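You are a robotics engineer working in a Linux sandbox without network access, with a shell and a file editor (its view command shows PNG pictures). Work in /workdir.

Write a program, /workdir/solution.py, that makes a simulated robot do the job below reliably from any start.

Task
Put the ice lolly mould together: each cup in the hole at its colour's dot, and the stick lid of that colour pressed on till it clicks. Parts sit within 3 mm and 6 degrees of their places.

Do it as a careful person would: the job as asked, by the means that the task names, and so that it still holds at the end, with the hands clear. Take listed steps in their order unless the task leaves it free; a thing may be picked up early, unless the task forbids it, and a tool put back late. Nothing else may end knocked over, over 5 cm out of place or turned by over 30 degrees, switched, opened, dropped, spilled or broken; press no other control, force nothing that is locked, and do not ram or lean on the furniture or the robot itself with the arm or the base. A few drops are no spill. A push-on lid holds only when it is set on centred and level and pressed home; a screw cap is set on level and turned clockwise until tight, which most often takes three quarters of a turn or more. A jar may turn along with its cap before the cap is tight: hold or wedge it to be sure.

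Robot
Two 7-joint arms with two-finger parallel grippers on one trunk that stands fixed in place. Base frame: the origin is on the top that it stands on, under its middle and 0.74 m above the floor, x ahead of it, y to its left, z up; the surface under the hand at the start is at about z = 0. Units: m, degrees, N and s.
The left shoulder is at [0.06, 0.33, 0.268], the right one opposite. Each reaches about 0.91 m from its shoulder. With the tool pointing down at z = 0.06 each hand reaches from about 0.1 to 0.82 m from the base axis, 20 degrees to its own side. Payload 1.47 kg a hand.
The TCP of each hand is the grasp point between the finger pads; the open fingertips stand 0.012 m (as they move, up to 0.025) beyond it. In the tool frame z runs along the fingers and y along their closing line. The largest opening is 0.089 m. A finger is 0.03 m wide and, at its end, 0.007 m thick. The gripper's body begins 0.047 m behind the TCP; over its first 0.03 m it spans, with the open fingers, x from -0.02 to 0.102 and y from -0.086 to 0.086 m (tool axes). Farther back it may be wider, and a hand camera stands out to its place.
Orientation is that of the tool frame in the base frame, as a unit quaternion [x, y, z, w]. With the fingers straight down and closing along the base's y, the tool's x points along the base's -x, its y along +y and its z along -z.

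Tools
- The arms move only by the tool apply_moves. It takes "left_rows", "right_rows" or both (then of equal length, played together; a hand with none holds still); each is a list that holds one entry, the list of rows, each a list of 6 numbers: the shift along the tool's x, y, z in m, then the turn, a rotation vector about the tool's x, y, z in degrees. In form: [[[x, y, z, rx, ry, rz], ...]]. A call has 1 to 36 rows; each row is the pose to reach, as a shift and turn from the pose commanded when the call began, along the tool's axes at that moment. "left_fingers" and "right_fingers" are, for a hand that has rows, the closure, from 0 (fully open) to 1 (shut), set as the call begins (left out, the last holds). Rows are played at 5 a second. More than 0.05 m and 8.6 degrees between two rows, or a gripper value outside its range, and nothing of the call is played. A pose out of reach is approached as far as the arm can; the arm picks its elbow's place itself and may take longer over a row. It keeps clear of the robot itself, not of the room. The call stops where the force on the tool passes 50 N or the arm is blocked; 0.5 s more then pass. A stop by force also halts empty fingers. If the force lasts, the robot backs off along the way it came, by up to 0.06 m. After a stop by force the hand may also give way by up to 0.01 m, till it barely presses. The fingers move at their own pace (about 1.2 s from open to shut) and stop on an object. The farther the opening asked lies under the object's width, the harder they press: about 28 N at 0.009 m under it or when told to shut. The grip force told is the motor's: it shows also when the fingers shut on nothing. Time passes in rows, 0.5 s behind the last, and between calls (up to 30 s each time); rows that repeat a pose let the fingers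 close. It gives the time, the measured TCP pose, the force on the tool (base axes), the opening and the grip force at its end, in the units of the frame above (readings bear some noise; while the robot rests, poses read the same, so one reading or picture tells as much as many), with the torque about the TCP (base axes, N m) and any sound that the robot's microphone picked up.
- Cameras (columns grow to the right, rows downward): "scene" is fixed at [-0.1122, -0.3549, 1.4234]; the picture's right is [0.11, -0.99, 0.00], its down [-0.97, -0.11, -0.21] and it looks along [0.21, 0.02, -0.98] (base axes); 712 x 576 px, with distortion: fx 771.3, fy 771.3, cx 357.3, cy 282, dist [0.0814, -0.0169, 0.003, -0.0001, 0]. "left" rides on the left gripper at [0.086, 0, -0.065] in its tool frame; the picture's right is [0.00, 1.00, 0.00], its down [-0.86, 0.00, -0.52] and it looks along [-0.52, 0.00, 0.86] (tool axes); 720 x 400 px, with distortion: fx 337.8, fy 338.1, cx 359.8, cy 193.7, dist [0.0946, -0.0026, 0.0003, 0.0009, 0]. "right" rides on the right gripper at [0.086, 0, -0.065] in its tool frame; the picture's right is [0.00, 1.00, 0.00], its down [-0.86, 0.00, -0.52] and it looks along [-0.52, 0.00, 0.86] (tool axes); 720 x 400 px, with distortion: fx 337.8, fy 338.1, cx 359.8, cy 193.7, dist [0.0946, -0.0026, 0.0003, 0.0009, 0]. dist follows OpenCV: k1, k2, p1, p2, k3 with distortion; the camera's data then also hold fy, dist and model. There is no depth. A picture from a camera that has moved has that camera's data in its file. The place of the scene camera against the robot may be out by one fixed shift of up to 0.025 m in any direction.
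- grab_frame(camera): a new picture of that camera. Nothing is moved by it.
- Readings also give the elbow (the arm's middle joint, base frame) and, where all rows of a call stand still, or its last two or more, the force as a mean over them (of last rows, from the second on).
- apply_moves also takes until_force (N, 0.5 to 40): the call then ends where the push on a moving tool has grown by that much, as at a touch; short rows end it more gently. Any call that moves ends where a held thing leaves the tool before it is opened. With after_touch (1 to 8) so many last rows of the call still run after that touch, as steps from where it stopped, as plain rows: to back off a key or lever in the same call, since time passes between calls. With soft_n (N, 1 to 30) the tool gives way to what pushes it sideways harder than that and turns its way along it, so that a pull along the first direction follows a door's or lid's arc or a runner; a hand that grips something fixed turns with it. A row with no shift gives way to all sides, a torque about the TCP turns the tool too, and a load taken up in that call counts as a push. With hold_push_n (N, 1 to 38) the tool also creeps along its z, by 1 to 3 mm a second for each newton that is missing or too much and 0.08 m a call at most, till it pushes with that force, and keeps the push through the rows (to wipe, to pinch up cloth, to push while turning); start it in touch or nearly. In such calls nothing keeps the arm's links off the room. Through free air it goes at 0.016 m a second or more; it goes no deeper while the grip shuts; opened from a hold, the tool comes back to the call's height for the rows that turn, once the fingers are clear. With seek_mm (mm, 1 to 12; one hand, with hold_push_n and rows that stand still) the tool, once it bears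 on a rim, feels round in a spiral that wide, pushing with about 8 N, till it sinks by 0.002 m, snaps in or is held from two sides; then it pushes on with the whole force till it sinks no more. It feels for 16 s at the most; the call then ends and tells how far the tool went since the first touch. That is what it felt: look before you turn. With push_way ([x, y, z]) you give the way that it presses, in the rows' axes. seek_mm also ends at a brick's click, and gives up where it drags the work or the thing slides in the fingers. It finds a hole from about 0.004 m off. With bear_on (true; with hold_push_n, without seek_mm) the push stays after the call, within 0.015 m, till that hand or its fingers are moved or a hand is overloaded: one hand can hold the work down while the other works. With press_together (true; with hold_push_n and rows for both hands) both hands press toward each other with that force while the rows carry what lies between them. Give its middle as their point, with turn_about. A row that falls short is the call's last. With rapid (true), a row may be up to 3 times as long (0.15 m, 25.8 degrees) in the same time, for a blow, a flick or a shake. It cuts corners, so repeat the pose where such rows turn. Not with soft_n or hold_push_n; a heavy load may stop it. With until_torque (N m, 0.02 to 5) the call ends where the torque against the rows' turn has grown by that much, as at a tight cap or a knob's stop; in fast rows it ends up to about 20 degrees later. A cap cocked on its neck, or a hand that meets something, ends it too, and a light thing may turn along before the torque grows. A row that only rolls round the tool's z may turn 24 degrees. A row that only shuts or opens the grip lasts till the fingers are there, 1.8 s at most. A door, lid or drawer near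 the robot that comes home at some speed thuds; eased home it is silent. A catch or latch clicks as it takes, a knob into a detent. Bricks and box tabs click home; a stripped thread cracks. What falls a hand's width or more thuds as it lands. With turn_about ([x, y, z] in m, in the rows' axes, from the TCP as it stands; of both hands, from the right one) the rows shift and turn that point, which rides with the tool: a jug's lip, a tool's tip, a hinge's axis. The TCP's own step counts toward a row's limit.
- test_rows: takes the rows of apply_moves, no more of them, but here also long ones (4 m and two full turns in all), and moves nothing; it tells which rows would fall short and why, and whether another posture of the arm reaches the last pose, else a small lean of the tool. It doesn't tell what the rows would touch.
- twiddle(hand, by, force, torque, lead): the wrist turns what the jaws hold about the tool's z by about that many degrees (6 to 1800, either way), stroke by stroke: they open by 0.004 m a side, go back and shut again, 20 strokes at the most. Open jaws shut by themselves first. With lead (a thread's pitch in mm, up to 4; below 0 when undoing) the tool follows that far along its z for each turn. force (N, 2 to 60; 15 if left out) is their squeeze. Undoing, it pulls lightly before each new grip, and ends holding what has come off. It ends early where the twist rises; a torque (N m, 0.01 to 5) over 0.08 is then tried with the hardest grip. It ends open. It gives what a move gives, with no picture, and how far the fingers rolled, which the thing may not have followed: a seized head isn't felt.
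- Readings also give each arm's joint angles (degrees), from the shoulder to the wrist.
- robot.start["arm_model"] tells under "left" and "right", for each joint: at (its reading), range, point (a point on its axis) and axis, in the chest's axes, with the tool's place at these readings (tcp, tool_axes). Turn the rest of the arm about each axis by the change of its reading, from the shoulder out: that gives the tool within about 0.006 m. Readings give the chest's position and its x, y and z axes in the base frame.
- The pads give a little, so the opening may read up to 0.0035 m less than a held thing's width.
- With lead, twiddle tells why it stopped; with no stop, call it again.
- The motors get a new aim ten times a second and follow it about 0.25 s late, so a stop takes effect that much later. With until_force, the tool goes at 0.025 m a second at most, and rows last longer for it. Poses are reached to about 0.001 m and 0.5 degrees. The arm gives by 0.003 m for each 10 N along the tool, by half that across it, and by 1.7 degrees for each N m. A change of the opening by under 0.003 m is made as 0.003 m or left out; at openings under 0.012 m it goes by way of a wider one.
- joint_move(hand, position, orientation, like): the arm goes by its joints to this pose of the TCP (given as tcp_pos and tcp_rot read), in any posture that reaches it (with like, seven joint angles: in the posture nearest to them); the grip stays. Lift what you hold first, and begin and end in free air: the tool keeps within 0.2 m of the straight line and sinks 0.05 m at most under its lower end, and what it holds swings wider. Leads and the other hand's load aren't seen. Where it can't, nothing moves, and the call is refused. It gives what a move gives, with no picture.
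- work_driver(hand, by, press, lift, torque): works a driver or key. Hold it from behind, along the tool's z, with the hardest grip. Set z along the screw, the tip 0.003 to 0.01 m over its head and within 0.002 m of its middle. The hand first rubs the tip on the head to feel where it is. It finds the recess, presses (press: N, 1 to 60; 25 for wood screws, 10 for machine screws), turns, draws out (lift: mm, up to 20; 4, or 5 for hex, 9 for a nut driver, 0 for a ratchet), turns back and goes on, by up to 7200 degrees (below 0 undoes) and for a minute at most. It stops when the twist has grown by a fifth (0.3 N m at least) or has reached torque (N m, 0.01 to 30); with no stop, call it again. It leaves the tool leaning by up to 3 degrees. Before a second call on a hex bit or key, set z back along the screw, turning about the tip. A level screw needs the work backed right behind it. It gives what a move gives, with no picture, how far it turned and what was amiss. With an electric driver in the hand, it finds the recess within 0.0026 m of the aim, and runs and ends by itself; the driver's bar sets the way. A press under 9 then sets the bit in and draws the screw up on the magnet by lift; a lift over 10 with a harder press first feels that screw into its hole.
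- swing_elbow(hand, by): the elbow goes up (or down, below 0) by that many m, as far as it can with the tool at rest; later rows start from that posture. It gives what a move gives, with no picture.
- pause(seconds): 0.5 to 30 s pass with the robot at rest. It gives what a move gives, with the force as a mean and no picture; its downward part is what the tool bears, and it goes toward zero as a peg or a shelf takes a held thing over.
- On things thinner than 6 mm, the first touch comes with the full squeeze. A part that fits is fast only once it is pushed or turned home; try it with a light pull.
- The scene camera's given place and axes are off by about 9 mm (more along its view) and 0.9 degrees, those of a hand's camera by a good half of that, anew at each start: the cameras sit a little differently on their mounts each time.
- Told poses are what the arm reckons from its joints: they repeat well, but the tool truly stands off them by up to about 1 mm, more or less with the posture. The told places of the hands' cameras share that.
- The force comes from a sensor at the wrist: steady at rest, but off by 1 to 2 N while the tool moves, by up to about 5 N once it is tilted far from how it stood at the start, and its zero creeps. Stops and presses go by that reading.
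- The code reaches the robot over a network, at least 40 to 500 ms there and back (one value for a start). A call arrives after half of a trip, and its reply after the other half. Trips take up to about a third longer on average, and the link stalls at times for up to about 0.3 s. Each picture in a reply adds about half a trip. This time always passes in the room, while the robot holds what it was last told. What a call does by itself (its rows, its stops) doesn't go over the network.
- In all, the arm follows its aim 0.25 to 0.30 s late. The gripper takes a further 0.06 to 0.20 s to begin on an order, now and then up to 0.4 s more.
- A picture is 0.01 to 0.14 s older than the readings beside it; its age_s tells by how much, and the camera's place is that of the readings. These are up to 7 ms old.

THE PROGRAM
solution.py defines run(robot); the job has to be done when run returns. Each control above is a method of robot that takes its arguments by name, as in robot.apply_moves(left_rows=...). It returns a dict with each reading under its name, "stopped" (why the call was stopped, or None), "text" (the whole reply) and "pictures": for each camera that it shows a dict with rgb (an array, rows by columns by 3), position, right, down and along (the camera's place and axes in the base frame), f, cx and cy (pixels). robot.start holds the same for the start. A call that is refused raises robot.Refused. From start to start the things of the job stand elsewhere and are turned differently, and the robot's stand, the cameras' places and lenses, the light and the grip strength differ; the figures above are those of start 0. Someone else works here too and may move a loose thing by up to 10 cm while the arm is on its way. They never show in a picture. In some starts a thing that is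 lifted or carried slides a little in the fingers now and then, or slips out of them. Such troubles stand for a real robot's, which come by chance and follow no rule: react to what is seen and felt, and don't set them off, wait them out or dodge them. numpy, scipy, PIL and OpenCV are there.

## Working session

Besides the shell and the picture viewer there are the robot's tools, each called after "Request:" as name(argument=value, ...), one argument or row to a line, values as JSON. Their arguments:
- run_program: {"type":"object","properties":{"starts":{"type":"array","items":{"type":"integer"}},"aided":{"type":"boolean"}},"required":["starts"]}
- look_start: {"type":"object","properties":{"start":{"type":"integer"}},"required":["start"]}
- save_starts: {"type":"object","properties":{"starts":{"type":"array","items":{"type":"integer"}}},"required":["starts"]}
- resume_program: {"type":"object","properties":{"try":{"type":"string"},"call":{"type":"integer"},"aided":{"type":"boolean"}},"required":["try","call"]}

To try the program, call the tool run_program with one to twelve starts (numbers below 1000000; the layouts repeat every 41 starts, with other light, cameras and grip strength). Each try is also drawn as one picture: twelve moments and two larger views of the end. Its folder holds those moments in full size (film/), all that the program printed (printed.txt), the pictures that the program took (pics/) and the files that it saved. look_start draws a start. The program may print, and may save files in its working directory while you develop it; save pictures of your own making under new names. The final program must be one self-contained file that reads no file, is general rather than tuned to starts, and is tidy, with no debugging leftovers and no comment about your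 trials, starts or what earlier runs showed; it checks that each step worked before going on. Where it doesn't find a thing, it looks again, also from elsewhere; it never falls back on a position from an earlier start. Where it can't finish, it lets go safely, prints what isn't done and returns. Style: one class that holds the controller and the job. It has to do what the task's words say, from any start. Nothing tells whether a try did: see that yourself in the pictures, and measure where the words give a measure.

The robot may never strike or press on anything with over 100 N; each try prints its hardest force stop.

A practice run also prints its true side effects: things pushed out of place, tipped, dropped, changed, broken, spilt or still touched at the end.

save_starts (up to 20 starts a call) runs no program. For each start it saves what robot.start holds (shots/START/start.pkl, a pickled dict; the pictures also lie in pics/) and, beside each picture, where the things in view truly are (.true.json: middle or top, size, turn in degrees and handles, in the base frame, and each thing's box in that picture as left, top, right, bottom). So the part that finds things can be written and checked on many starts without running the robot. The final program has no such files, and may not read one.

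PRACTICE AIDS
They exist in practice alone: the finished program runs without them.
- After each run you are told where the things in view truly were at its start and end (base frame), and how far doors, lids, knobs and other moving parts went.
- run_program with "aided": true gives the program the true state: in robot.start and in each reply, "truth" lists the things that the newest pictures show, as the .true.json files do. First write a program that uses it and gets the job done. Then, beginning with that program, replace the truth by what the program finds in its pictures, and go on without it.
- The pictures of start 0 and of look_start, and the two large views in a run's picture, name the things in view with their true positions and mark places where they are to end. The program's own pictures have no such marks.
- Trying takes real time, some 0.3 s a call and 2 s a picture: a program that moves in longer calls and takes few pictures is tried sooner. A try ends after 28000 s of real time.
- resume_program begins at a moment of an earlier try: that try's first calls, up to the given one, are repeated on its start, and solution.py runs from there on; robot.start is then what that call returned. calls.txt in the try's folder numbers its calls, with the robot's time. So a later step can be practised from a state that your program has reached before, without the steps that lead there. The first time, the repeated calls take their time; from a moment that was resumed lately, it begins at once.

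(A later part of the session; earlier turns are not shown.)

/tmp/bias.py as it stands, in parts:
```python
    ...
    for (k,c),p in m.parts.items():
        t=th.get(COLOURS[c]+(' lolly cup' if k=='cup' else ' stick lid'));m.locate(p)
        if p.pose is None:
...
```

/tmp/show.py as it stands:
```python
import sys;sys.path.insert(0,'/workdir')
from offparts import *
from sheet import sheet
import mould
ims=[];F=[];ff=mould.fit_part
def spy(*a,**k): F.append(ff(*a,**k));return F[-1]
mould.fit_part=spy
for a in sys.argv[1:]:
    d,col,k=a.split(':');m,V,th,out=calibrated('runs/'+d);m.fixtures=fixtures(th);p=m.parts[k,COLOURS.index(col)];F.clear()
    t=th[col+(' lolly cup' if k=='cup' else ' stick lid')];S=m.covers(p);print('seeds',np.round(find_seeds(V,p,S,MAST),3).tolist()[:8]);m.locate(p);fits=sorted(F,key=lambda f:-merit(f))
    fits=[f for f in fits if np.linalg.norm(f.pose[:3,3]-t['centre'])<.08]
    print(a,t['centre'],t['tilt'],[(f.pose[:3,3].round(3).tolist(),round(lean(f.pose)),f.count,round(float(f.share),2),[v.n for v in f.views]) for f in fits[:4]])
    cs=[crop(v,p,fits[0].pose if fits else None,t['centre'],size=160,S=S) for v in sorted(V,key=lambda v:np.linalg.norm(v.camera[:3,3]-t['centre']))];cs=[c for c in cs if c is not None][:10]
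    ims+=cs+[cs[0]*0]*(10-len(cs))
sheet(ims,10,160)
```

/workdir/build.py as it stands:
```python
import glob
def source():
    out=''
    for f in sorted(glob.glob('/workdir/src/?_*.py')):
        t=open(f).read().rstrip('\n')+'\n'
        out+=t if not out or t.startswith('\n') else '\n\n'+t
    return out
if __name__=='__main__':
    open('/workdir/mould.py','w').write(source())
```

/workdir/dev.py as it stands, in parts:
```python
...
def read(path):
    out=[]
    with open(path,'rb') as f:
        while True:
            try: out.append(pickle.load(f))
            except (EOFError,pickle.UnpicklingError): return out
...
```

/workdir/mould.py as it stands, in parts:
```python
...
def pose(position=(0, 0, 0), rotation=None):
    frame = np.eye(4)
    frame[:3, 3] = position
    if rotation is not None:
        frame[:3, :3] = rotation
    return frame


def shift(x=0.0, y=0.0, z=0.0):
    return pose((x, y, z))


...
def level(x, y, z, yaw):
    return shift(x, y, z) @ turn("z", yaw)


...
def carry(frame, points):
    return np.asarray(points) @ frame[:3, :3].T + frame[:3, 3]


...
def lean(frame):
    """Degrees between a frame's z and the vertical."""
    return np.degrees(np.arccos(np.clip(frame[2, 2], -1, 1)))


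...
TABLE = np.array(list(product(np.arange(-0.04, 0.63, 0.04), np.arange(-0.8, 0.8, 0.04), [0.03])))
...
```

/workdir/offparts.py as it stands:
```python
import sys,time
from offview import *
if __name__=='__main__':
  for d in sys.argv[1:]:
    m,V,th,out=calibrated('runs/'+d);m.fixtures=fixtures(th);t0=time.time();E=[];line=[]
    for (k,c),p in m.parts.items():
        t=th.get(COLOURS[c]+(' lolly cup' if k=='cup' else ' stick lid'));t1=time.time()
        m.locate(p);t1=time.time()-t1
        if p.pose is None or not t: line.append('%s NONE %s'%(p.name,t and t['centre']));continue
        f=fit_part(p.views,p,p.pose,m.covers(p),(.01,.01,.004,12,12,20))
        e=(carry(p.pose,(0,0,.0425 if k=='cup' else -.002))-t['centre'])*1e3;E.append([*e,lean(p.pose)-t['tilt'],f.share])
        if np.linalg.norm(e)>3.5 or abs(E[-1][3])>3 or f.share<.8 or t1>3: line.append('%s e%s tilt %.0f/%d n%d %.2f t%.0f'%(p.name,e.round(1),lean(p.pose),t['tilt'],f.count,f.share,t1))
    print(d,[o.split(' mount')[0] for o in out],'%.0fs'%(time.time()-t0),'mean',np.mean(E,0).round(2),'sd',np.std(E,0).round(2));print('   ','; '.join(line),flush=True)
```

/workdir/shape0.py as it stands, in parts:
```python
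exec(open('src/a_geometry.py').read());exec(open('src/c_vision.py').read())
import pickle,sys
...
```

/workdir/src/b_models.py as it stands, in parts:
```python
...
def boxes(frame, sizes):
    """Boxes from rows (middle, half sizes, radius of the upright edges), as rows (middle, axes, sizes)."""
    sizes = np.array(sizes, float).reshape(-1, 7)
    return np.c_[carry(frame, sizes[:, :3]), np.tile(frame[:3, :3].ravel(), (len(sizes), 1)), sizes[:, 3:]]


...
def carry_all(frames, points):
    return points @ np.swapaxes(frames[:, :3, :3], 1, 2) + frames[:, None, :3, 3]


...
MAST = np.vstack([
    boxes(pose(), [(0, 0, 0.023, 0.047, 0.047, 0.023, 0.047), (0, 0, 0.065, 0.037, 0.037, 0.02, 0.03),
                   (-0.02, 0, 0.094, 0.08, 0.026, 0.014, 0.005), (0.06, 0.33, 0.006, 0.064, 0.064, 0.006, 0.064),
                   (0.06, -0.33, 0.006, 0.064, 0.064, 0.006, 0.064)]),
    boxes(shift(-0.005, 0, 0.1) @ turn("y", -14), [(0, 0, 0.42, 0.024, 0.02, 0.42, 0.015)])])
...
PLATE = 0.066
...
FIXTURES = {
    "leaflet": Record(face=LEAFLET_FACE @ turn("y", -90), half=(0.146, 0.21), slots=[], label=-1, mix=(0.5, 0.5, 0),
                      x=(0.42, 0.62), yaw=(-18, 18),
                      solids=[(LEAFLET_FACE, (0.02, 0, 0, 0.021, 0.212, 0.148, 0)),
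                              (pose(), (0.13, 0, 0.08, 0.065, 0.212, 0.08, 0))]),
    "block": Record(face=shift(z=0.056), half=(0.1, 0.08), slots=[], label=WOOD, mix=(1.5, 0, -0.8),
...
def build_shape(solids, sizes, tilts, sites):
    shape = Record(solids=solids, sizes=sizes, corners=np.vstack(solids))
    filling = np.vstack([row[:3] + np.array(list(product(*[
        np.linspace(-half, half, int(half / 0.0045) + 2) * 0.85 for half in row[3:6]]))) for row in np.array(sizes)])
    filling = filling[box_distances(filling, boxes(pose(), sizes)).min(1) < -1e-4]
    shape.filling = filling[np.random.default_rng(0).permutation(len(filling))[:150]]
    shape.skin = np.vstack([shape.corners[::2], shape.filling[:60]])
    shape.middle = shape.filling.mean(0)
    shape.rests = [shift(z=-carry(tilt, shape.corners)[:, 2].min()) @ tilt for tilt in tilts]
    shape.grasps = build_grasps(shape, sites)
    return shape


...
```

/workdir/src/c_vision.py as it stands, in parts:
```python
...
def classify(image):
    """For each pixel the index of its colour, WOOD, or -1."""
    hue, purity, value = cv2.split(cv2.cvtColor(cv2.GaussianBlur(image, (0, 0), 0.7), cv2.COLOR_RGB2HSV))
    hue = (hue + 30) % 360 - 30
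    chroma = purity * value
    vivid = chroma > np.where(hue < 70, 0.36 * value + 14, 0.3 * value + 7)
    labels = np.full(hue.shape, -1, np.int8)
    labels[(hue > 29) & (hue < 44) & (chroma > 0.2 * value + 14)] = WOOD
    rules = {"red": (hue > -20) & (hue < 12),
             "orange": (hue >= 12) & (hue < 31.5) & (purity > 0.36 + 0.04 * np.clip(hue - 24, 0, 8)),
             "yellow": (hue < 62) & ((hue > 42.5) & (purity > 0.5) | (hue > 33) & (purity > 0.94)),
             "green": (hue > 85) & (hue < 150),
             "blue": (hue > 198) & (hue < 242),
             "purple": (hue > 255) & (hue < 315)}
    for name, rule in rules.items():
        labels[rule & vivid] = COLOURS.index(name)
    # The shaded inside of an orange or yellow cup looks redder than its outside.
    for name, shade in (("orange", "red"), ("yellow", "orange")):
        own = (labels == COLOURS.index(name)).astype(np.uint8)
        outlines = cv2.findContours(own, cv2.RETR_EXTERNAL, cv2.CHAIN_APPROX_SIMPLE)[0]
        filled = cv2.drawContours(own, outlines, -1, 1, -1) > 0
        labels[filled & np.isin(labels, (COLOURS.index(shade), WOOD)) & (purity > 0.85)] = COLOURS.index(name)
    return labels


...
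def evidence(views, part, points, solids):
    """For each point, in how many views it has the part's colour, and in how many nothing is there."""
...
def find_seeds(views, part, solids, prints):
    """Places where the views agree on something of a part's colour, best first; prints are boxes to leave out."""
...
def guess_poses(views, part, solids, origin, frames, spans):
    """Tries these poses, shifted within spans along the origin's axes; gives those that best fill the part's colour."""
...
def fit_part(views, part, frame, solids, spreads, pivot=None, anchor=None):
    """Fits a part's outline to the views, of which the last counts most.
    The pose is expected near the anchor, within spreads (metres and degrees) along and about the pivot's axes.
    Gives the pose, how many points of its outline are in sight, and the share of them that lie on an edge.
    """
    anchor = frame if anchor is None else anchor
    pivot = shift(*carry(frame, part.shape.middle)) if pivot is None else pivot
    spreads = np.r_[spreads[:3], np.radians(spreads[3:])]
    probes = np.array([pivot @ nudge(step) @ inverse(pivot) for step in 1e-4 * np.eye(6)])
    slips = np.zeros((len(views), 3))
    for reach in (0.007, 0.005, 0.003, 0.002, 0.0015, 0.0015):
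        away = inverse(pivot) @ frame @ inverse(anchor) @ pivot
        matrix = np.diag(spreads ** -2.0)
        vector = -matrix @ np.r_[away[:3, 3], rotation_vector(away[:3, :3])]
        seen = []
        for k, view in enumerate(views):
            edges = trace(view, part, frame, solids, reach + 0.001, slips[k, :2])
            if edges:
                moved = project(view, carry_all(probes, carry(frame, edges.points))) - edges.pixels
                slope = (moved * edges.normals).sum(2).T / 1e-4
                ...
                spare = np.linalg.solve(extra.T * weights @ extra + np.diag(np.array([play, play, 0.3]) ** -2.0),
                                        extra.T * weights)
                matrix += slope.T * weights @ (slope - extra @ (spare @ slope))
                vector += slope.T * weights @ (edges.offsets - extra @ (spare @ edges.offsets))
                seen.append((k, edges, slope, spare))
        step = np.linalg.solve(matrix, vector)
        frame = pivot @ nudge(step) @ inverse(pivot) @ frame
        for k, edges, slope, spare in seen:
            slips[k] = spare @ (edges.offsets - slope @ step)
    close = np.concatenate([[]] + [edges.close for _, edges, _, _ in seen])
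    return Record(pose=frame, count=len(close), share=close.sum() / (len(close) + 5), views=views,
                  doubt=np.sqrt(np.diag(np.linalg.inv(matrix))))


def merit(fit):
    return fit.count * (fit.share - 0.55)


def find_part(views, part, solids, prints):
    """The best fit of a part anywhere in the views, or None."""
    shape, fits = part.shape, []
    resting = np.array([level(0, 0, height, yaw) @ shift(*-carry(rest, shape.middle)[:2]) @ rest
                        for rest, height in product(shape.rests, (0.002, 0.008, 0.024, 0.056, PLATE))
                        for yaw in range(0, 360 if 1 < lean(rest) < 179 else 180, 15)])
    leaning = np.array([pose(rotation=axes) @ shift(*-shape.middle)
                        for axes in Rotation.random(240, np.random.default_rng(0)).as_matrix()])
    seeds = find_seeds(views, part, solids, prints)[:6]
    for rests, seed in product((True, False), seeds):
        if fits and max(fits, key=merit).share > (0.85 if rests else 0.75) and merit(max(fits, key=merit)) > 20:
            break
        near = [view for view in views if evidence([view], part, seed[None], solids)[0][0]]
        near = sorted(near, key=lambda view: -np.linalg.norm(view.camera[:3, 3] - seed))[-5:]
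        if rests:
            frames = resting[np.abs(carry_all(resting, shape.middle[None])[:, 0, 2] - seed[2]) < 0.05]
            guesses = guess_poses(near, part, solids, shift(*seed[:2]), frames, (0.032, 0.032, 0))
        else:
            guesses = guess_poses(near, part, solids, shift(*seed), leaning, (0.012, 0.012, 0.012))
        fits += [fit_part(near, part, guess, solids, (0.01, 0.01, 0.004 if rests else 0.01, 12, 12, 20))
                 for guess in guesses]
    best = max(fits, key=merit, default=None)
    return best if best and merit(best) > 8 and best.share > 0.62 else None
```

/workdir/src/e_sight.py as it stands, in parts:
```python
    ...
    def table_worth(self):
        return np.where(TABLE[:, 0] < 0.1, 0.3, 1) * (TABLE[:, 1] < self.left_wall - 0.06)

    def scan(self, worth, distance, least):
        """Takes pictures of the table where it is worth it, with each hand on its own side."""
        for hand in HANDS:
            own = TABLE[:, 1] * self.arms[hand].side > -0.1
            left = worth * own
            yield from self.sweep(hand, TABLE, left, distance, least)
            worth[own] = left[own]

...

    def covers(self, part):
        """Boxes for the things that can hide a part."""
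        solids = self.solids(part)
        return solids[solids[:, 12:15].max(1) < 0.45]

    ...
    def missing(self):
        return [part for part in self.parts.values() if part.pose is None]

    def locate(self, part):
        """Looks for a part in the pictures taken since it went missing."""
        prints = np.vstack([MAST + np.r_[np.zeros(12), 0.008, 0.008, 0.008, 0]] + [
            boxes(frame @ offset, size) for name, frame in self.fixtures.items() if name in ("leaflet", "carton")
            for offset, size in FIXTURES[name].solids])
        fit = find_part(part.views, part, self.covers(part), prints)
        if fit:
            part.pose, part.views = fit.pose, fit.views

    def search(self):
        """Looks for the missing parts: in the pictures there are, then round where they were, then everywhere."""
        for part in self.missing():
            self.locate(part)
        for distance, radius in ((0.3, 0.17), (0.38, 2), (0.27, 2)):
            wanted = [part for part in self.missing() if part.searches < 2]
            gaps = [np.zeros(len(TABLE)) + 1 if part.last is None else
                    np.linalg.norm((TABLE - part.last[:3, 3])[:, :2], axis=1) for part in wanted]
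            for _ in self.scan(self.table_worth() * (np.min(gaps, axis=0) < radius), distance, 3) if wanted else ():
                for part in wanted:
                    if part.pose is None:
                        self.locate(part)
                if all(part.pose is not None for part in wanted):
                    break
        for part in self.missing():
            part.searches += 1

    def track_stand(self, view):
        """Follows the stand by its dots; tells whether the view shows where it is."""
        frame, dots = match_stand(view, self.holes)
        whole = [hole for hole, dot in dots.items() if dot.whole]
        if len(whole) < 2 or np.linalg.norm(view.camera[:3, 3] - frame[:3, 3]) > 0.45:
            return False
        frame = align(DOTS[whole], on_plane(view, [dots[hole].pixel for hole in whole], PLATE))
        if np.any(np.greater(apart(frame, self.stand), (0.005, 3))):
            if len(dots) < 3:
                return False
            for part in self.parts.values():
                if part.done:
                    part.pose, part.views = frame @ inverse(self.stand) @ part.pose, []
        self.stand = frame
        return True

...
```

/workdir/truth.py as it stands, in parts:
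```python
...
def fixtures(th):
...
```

```bash
cd /workdir; python - <<'E'
p='src/c_vision.py';s=open(p).read()
s=s.replace("""    vivid = chroma > np.where(hue < 70, 0.36 * value + 14, 0.3 * value + 7)
""","""    vivid = chroma > np.select([hue < 70, hue < 170], [0.36 * value + 14, 0.14 * value + 8], 0.22 * value + 12)
""")
s=s.replace("""    for reach in (0.007, 0.005, 0.003, 0.002, 0.0015, 0.0015):
        away =""","""    reach = 0.008
    for _ in range(14):
        away =""")
s=s.replace("""            slips[k] = spare @ (edges.offsets - slope @ step)
""","""            slips[k] = spare @ (edges.offsets - slope @ step)
        if np.linalg.norm(step * (1, 1, 1, 0.04, 0.04, 0.03)) < 0.15 * reach:
            reach /= 2
            if reach < 0.0015:
                break
""")
s=s.replace("(0.032, 0.032, 0))","(0.04, 0.04, 0))")
open(p,'w').write(s)
E
python build.py
(python /tmp/bias.py 012_start{27,29,1};python offparts.py 012_start{1,2,8,11} 011_start0) >/tmp/o1 & (python /tmp/bias.py 011_start0 012_start{2,11};python offparts.py 012_start{20,27,29,31} 011_start17) > /tmp/o2; wait; cat /tmp/o1 /tmp/o2
```

```text
012_start27 red -0.08±0.12 r0.19 f1.00| yellow -0.13±0.17 r0.19 f0.99| blue -0.06±0.16 r0.18 f0.98| green -0.00±0.14 r0.19 f0.99| purple -0.18±0.12 r0.18 f0.98| orange 0.04±0.19 r0.17 f1.00|
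012_start29 red -0.10±0.21 r0.21 f0.99| yellow 0.10±0.27 r0.31 f0.98| blue 0.11±0.17 r0.22 f0.99| green 0.08±0.20 r0.26 f0.98| purple -0.24±0.08 r0.17 f1.00| orange -0.01±0.21 r0.23 f0.98|
012_start1 red -0.06±0.32 r0.21 f0.99| yellow -0.38±0.35 r0.25 f0.95| blue -0.13±0.17 r0.22 f0.98| green -0.06±0.21 r0.21 f0.99| purple -0.35±0.58 r0.27 f0.95| orange -0.00±0.23 r0.24 f1.00|
012_start1 ['l True n27 rms0.16', 'r True n58 rms0.20'] 13s mean [-0.65 -0.68 -1.26  0.46  0.92] sd [0.7  0.83 1.13 0.78 0.07]
    purple cup e[-1.5 -0.5 -2.5] tilt 2/0 n420 0.76 t1
012_start2 ['l True n44 rms0.14', 'r True n50 rms0.37'] 15s mean [  9.23 -52.28   0.13   0.76   0.94] sd [ 29.62 173.76   1.73   1.58   0.06]
    purple cup e[ 107.4 -628.6    5.4] tilt 6/0 n347 0.76 t1
012_start8 ['l True n39 rms0.21', 'r False n39 rms0.21'] 12s mean [-0.48  1.35 -0.29  0.4   0.93] sd [0.83 0.99 1.49 0.38 0.04]
    purple cup e[-1.5 -0.2 -4.2] tilt 0/0 n568 0.92 t1; blue lid e[1.  3.5 1.4] tilt 108/108 n633 0.98 t1
012_start11 ['l True n36 rms0.13', 'r True n35 rms0.13'] 13s mean [-0.24 -0.54 -1.1   0.44  0.94] sd [0.57 0.62 0.72 0.45 0.06]
    yellow lid e[ 0.1 -0.6 -1.2] tilt 115/114 n644 0.77 t1
011_start0 ['l True n30 rms0.18', 'r True n43 rms0.15'] 11s mean [ 0.11 -0.6  -0.72  0.22  0.91] sd [0.65 0.78 0.92 0.5  0.05]
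    
    yellow lid 7 hit 0.59 [24  0 89  0  0 31  0  6] hsv [278.18   0.4  129.46]
011_start0 red -0.23±0.17 r0.23 f0.98| yellow -0.49±0.13 r0.20 f0.97| blue -0.13±0.26 r0.20 f0.99| green -0.18±0.16 r0.25 f0.97| purple -0.53±0.23 r0.27 f0.95| orange -0.11±0.54 r0.24 f0.99|
    yellow lid 26 hit 0.15 [ 12   0  22 108] hsv [213.52   0.91 113.97]
    yellow lid 55 hit 0.17 [20  0 24 97  0  0  0  1] hsv [213.6    0.91  88.46]
    green lid 24 hit 0.72 [ 42   0   0   0 108] hsv [122.5    0.17 142.67]
012_start2 red -0.17±0.20 r0.22 f0.98| yellow -0.30±0.32 r0.23 f0.97| blue -0.17±0.14 r0.18 f1.00| green 0.13±0.20 r0.21 f0.98| purple -0.46±0.16 r0.23 f0.78| orange 0.09±0.24 r0.17 f0.99|
    yellow cup 64 hit 0.75 [  0   0 112   0   0   0  28  10] hsv [ 26.13   0.97 102.63]
012_start11 red -0.18±0.25 r0.24 f0.99| yellow -0.12±0.27 r0.31 f0.94| blue -0.03±0.12 r0.17 f1.00| green -0.13±0.16 r0.31 f0.98| purple -0.16±0.12 r0.22 f0.97| orange 0.08±0.22 r0.19 f1.00|
012_start20 ['l True n46 rms0.15', 'r True n50 rms0.17'] 11s mean [-0.15  0.19 -1.16  0.12  0.94] sd [0.38 0.62 1.01 0.53 0.04]
    purple cup e[ 0.8  1.  -3.6] tilt 0/0 n508 0.96 t1
012_start27 ['l True n48 rms0.21', 'r True n49 rms0.16'] 14s mean [-0.7   0.23 -0.53  0.27  0.96] sd [0.55 0.62 0.79 0.42 0.03]
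    
012_start29 ['l True n45 rms0.22', 'r True n47 rms0.24'] 14s mean [-0.31 -0.32 -0.62  0.31  0.95] sd [0.57 0.61 0.86 0.61 0.04]
    
012_start31 ['l True n51 rms0.13', 'r True n39 rms0.19'] 13s mean [ 0.74 -0.47 -0.49  0.74  0.94] sd [0.69 0.55 0.94 1.07 0.04]
    purple cup e[0.4 0.4 0.5] tilt 4/0 n443 0.97 t1; purple lid e[ 2.7 -1.4 -2.3] tilt 108/108 n856 0.93 t1
011_start17 ['l True n30 rms0.18', 'r True n40 rms0.19'] 13s mean [ 0.47 -0.73 -0.67  0.29  0.92] sd [0.62 0.67 1.21 0.54 0.08]
    yellow lid e[ 1.8 -0.3  1.9] tilt 1/0 n232 0.72 t3
```

```bash
cd /workdir; python - <<'E'
p='src/c_vision.py';s=open(p).read()
a=s.index("def find_part(")
s=s[:a]+'''def fit_at(views, part, seed, solids, resting):
    """The best fit of a part near a seed, from poses at rest or else from any pose; None if nothing fits."""
    near = [view for view in views if evidence([view], part, seed[None], solids)[0][0]]
    near = sorted(near, key=lambda view: -np.linalg.norm(view.camera[:3, 3] - seed))[-5:]
    if resting:
        frames = part.shape.resting
        frames = frames[np.abs(carry_all(frames, part.shape.middle[None])[:, 0, 2] - seed[2]) < 0.05]
        guesses = guess_poses(near, part, solids, shift(*seed[:2]), frames, (0.04, 0.04, 0))
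    else:
        guesses = guess_poses(near, part, solids, shift(*seed), part.shape.leaning, (0.012, 0.012, 0.012))
    fits = [fit_part(near, part, guess, solids, (0.01, 0.01, 0.004 if resting else 0.01, 12, 12, 20))
            for guess in guesses]
    return max((fit for fit in fits if merit(fit) > 8 and fit.share > 0.62), key=merit, default=None)


def find_parts(views, parts, solids, prints):
    """The best fit of each of these parts of one colour anywhere in the views, by kind."""
    found = {}
    for resting, seed in product((True, False), find_seeds(views, parts[0], solids, prints)[:7]):
        sure = [fit for fit in found.values() if fit.share > (0.85 if resting else 0.72) and merit(fit) > 20]
        if len(sure) < len(parts) and all(np.linalg.norm(fit.middle - seed) > 0.045 for fit in sure):
            fits = [fit for part in parts if (fit := fit_at(views, part, seed, solids, resting))]
            for fit in sorted(fits, key=merit, reverse=True):
                rivals = [other for other in found.values()
                          if other.kind == fit.kind or np.linalg.norm(other.middle - fit.middle) < 0.03]
                if all(merit(other) < merit(fit) for other in rivals):
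                    found = {other.kind: other for other in found.values() if not any(other is r for r in rivals)}
                    found[fit.kind] = fit
    return found
'''
s=s.replace("""    return Record(pose=frame, count=len(close), share=close.sum() / (len(close) + 5), views=views,
                  doubt""","""    return Record(kind=part.kind, pose=frame, middle=carry(frame, part.shape.middle), views=views,
                  count=len(close), share=close.sum() / (len(close) + 5), doubt""")
open(p,'w').write(s)
p='src/b_models.py';s=open(p).read()
s=s.replace("""    shape.grasps = build_grasps""","""    shape.resting = np.array([level(0, 0, height, yaw) @ shift(*-carry(rest, shape.middle)[:2]) @ rest
                              for rest, height in product(shape.rests, (0.002, 0.008, 0.024, 0.056, PLATE))
                              for yaw in range(0, 360 if 1 < lean(rest) < 179 else 180, 15)])
    shape.leaning = np.array([pose(rotation=axes) @ shift(*-shape.middle)
                              for axes in Rotation.random(240, np.random.default_rng(0)).as_matrix()])
    shape.grasps = build_grasps""")
open(p,'w').write(s)
p='src/e_sight.py';s=open(p).read()
a=s.index("    def locate(");b=s.index("    def track_stand")
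s=s[:a]+'''    def locate(self):
        """Looks for the missing parts in the pictures taken since they went missing."""
        prints = np.vstack([MAST + np.r_[np.zeros(12), 0.008, 0.008, 0.008, 0]] + [
            boxes(frame @ offset, size) for name, frame in self.fixtures.items() if name in ("leaflet", "carton")
            for offset, size in FIXTURES[name].solids])
        for colour in {part.colour for part in self.missing()}:
            parts = [part for part in self.missing() if part.colour == colour]
            views = min((part.views for part in parts), key=len)
            for kind, fit in find_parts(views, parts, self.covers(), prints).items():
                self.parts[kind, colour].pose, self.parts[kind, colour].views = fit.pose, fit.views

    def search(self):
        """Looks for the missing parts: in the pictures there are, then round where they were, then everywhere."""
        self.locate()
        for distance, radius in ((0.3, 0.17), (0.38, 2), (0.27, 2)):
            if self.missing():
                gaps = [np.ones(len(TABLE)) if part.last is None else
                        np.linalg.norm((TABLE - part.last[:3, 3])[:, :2], axis=1) for part in self.missing()]
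                for _ in self.scan(self.table_worth() * (np.min(gaps, axis=0) < radius), distance, 3):
                    self.locate()
                    if not self.missing():
                        break
        for part in self.missing():
            part.searches += 1

'''+s[b:]
s=s.replace("""        for part in self.missing():
            if part.searches < 2:
                self.locate(part)
        return view""","""        self.locate()
        return view""").replace("if part.pose is None]\n","if part.pose is None and part.searches < 2]\n")
s=s.replace('''    def covers(self, part):
        """Boxes for the things that can hide a part."""
        solids = self.solids(part)''','''    def covers(self, *but):
        """Boxes for the things that can hide a part."""
        solids = self.solids(*but)''')
open(p,'w').write(s)
p='offparts.py';s=open(p).read()
s=s.replace("E=[];line=[]","E=[];line=[];m.locate()").replace("m.locate(p);","")
open(p,'w').write(s)
E
python build.py; sed -i 's/m.locate(p)/m.locate()/' /tmp/show.py /tmp/bias.py; sed -i 's/if np.linalg.norm(f.pose\[:3,3\]-t\[.centre.\])<.08/& and f.kind==k/' /tmp/show.py
(python offparts.py 012_start{1,2,8,11} 011_start0) >/tmp/o1 & (python offparts.py 012_start{20,27,29,31} 011_start17) > /tmp/o2; wait; cat /tmp/o1 /tmp/o2; python /tmp/show.py 012_start2:purple:cup 012_start1:purple:cup 011_start17:yellow:lid 012_start11:yellow:lid
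```

```text
012_start1 ['l True n27 rms0.16', 'r True n58 rms0.20'] 19s mean [-0.65 -0.69 -1.28  0.45  0.92] sd [0.7  0.85 1.15 0.79 0.07]
    purple cup e[-1.5 -0.5 -2.5] tilt 2/0 n420 0.76 t0
012_start2 ['l True n44 rms0.14', 'r True n50 rms0.37'] 20s mean [ 0.3   0.3  -0.55  0.21  0.94] sd [0.79 1.08 0.7  0.47 0.07]
    purple cup e[-0.6  2.  -1.3] tilt 0/0 n277 0.74 t0
012_start8 ['l True n39 rms0.21', 'r False n39 rms0.21'] 19s mean [-0.48  1.35 -0.29  0.4   0.93] sd [0.83 0.99 1.49 0.38 0.04]
    purple cup e[-1.5 -0.2 -4.2] tilt 0/0 n568 0.92 t0; blue lid e[1.  3.5 1.4] tilt 108/108 n633 0.98 t0
012_start11 ['l True n36 rms0.13', 'r True n35 rms0.13'] 18s mean [-0.24 -0.54 -1.1   0.44  0.94] sd [0.57 0.62 0.72 0.45 0.06]
    yellow lid e[ 0.1 -0.6 -1.2] tilt 115/114 n644 0.77 t0
011_start0 ['l True n30 rms0.18', 'r True n43 rms0.15'] 17s mean [ 0.11 -0.6  -0.72  0.22  0.91] sd [0.65 0.78 0.92 0.5  0.05]
    
012_start20 ['l True n46 rms0.15', 'r True n50 rms0.17'] 19s mean [-0.15  0.19 -1.16  0.12  0.94] sd [0.38 0.62 1.01 0.53 0.03]
    purple cup e[ 0.8  1.  -3.6] tilt 0/0 n508 0.96 t0
012_start27 ['l True n48 rms0.21', 'r True n49 rms0.16'] 18s mean [-0.7   0.23 -0.53  0.27  0.96] sd [0.55 0.62 0.79 0.42 0.03]
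    
012_start29 ['l True n45 rms0.22', 'r True n47 rms0.24'] 20s mean [-0.31 -0.32 -0.62  0.31  0.95] sd [0.57 0.61 0.86 0.61 0.04]
    
012_start31 ['l True n51 rms0.13', 'r True n39 rms0.19'] 17s mean [ 0.74 -0.47 -0.49  0.74  0.94] sd [0.69 0.55 0.94 1.07 0.04]
    purple cup e[0.4 0.4 0.5] tilt 4/0 n443 0.97 t0; purple lid e[ 2.7 -1.4 -2.3] tilt 108/108 n856 0.93 t0
011_start17 ['l True n30 rms0.18', 'r True n40 rms0.19'] 17s mean [ 0.46 -0.65 -0.6   0.31  0.92] sd [0.6  0.76 1.38 0.57 0.06]
    
seeds [[0.548, -0.212, 0.044], [0.297, 0.184, 0.038], [0.553, -0.051, 0.05], [0.417, -0.447, 0.056]]
012_start2:purple:cup [0.293, 0.195, 0.048] 0 [([0.292, 0.197, 0.004], 0, 276, 0.74, [21, 59, 24, 19, 32]), ([0.3, 0.193, 0.005], 2, 275, 0.5, [21, 59, 24, 19, 32]), ([0.289, 0.196, 0.109], 178, 383, 0.47, [21, 59, 24, 19, 32]), ([0.291, 0.196, 0.007], 1, 291, 0.39, [21, 59, 24, 19, 32])]
seeds [[0.304, 0.116, 0.038], [0.539, -0.382, 0.05], [0.545, -0.606, 0.026], [0.557, -0.218, 0.05], [0.584, -0.098, 0.08]]
012_start1:purple:cup [0.309, 0.105, 0.048] 0 [([0.306, 0.103, 0.003], 2, 420, 0.75, [14, 22, 27, 20, 24]), ([0.312, 0.106, 0.098], 175, 432, 0.63, [14, 22, 27, 20, 24]), ([0.314, 0.106, 0.099], 177, 414, 0.62, [14, 22, 27, 20, 24]), ([0.308, 0.106, 0.102], 178, 424, 0.35, [14, 22, 27, 20, 24])]
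seeds [[0.238, -0.344, 0.056], [0.159, 0.171, 0.044], [0.293, -0.428, 0.056], [0.547, -0.207, 0.08], [0.533, -0.068, 0.086]]
011_start17:yellow:lid [0.29, -0.443, 0.054] 0 [([0.292, -0.442, 0.059], 1, 233, 0.84, [12, 8, 35, 22]), ([0.292, -0.443, 0.058], 1, 233, 0.83, [12, 8, 35, 22]), ([0.306, -0.461, 0.093], 119, 102, 0.58, [12, 8, 35, 22]), ([0.296, -0.458, 0.081], 126, 125, 0.45, [12, 8, 35, 22])]
seeds [[0.17, 0.354, 0.038], [0.169, 0.395, 0.05], [0.562, -0.081, 0.08], [0.369, -0.354, 0.038], [0.571, 0.069, 0.11]]
012_start11:yellow:lid [0.37, -0.361, 0.03] 114 [([0.37, -0.36, 0.028], 115, 644, 0.77, [14, 10, 7, 43, 46]), ([0.366, -0.333, 0.03], 112, 649, 0.2, [14, 10, 7, 43, 46])]
```

View /workdir/pics/m.png

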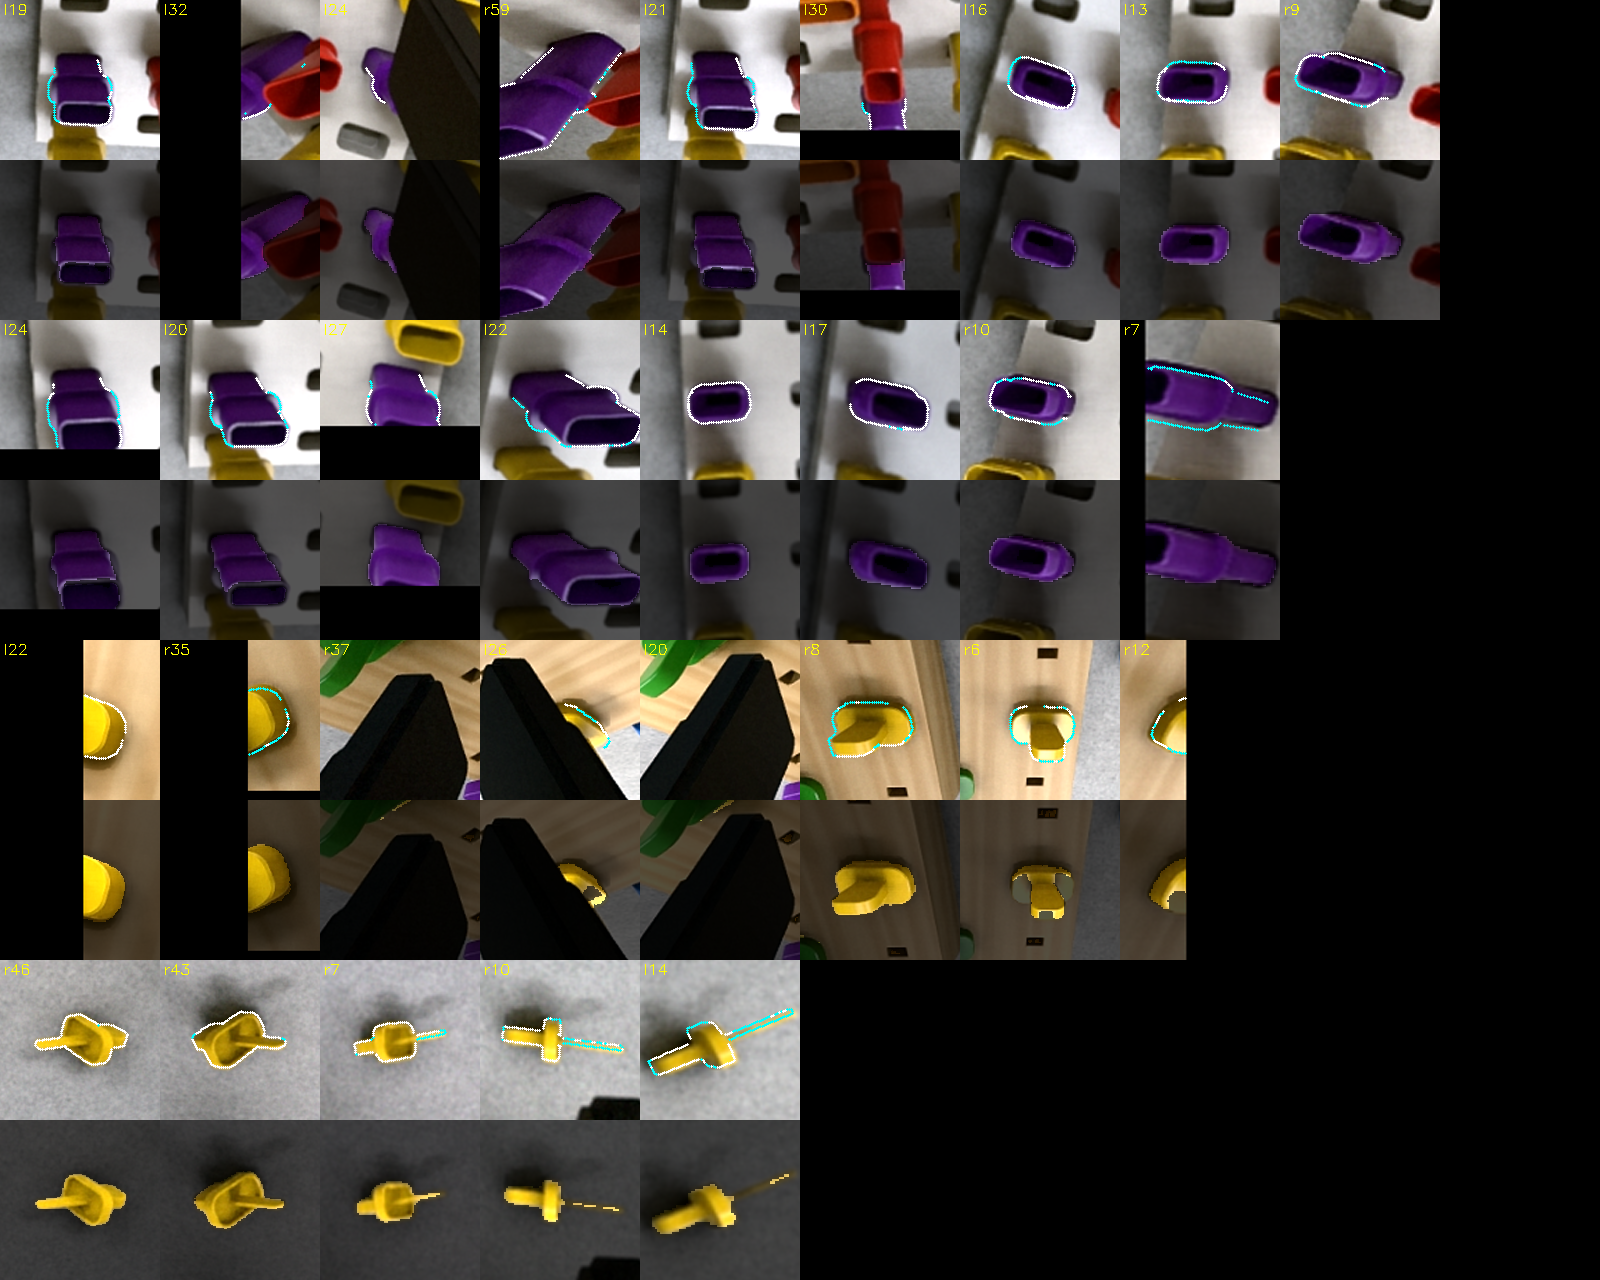

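```bash
cd /workdir; ls runs/007_start3 runs/006_start5 | head -30; grep -h -i -B1 -A3 "snap" runs/00[5-7]*/printed.txt | cut -c1-400 | head -40; python - <<'E'
from dev import *
L=read('runs/012_start1/log.pkl');n,k,r=L[1];print(n,[x for x in r]);print(r['text'][:1200])
E
```

```text
runs/006_start5:
calls.txt
film
film.png
log.pkl
pics
printed.txt
solution.py

runs/007_start3:
calls.txt
film
film.png
log.pkl
pics
printed.txt
solution.py
push 117.6 [0.3637, 0.0966, 0.1273] [-3.5, -6.4, 18.8] [-0.22, 0.18, 0.04] 0.0118 27.8 []
push 118.9 [0.3636, 0.0962, 0.1262] [-4.3, -8.0, 19.8] [-0.2, 0.26, 0.03] 0.0118 27.9 ['heard: snap']
push 120.2 [0.3637, 0.0963, 0.1262] [-4.4, -7.8, 19.8] [-0.22, 0.22, 0.03] 0.0118 28.0 []
push 121.4 [0.3638, 0.0962, 0.1262] [-4.9, -8.5, 22.6] [-0.24, 0.28, 0.03] 0.0118 27.8 []
push 122.7 [0.3639, 0.0962, 0.1262] [-5.3, -9.3, 24.7] [-0.26, 0.32, 0.03] 0.0118 27.8 []
apply_moves ['stopped', 'text', 'time_s', 'left_tcp_pos', 'left_tcp_rot', 'left_contact_force', 'left_moment', 'left_width', 'left_grasp_force', 'left_joint angles', 'left_elbow', 'right_tcp_pos', 'right_tcp_rot', 'right_contact_force', 'right_moment', 'right_width', 'right_grasp_force', 'right_joint angles', 'right_elbow', "left joints allow a turn about the tool's z of", 'chest position', 'chest axes', 'truth', 'pictures']
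time_s: 1.5
left_tcp_pos: [0.4618, -0.0231, 0.3606]
left_tcp_rot: [0.001, 1.0, 0.0, 0.0]
left_contact_force: [-0.8, -0.6, 0.1]
left_moment: [0.08, -0.13, 0.0]
left_width: 0.0888
left_grasp_force: 0.1
left_joint angles: [31.0, 12.5, 12.3, 79.9, -2.6, 87.8, -137.0]
left_elbow: [0.1519, 0.262, 0.543]
right_tcp_pos: [0.3364, -0.4989, 0.2781]
right_tcp_rot: [0.002, 1.0, 0.0, 0.001]
right_contact_force: [-0.1, 0.0, 0.0]
right_moment: [0.0, -0.01, 0.0]
right_width: 0.0888
right_grasp_force: 0.0
right_joint angles: [-57.1, -32.8, 20.6, 136.5, 11.4, 74.8, 137.6]
right_elbow: [0.012, -0.2209, 0.5411]
left joints allow a turn about the tool's z of: [40.0, -310.0]
chest position: [-0.0, 0.0, 0.268]
chest axes: [[1.0, 0.0, 0.0], [0.0, 1.0, 0.0], [0.0, 0.0, 1.0]]
```

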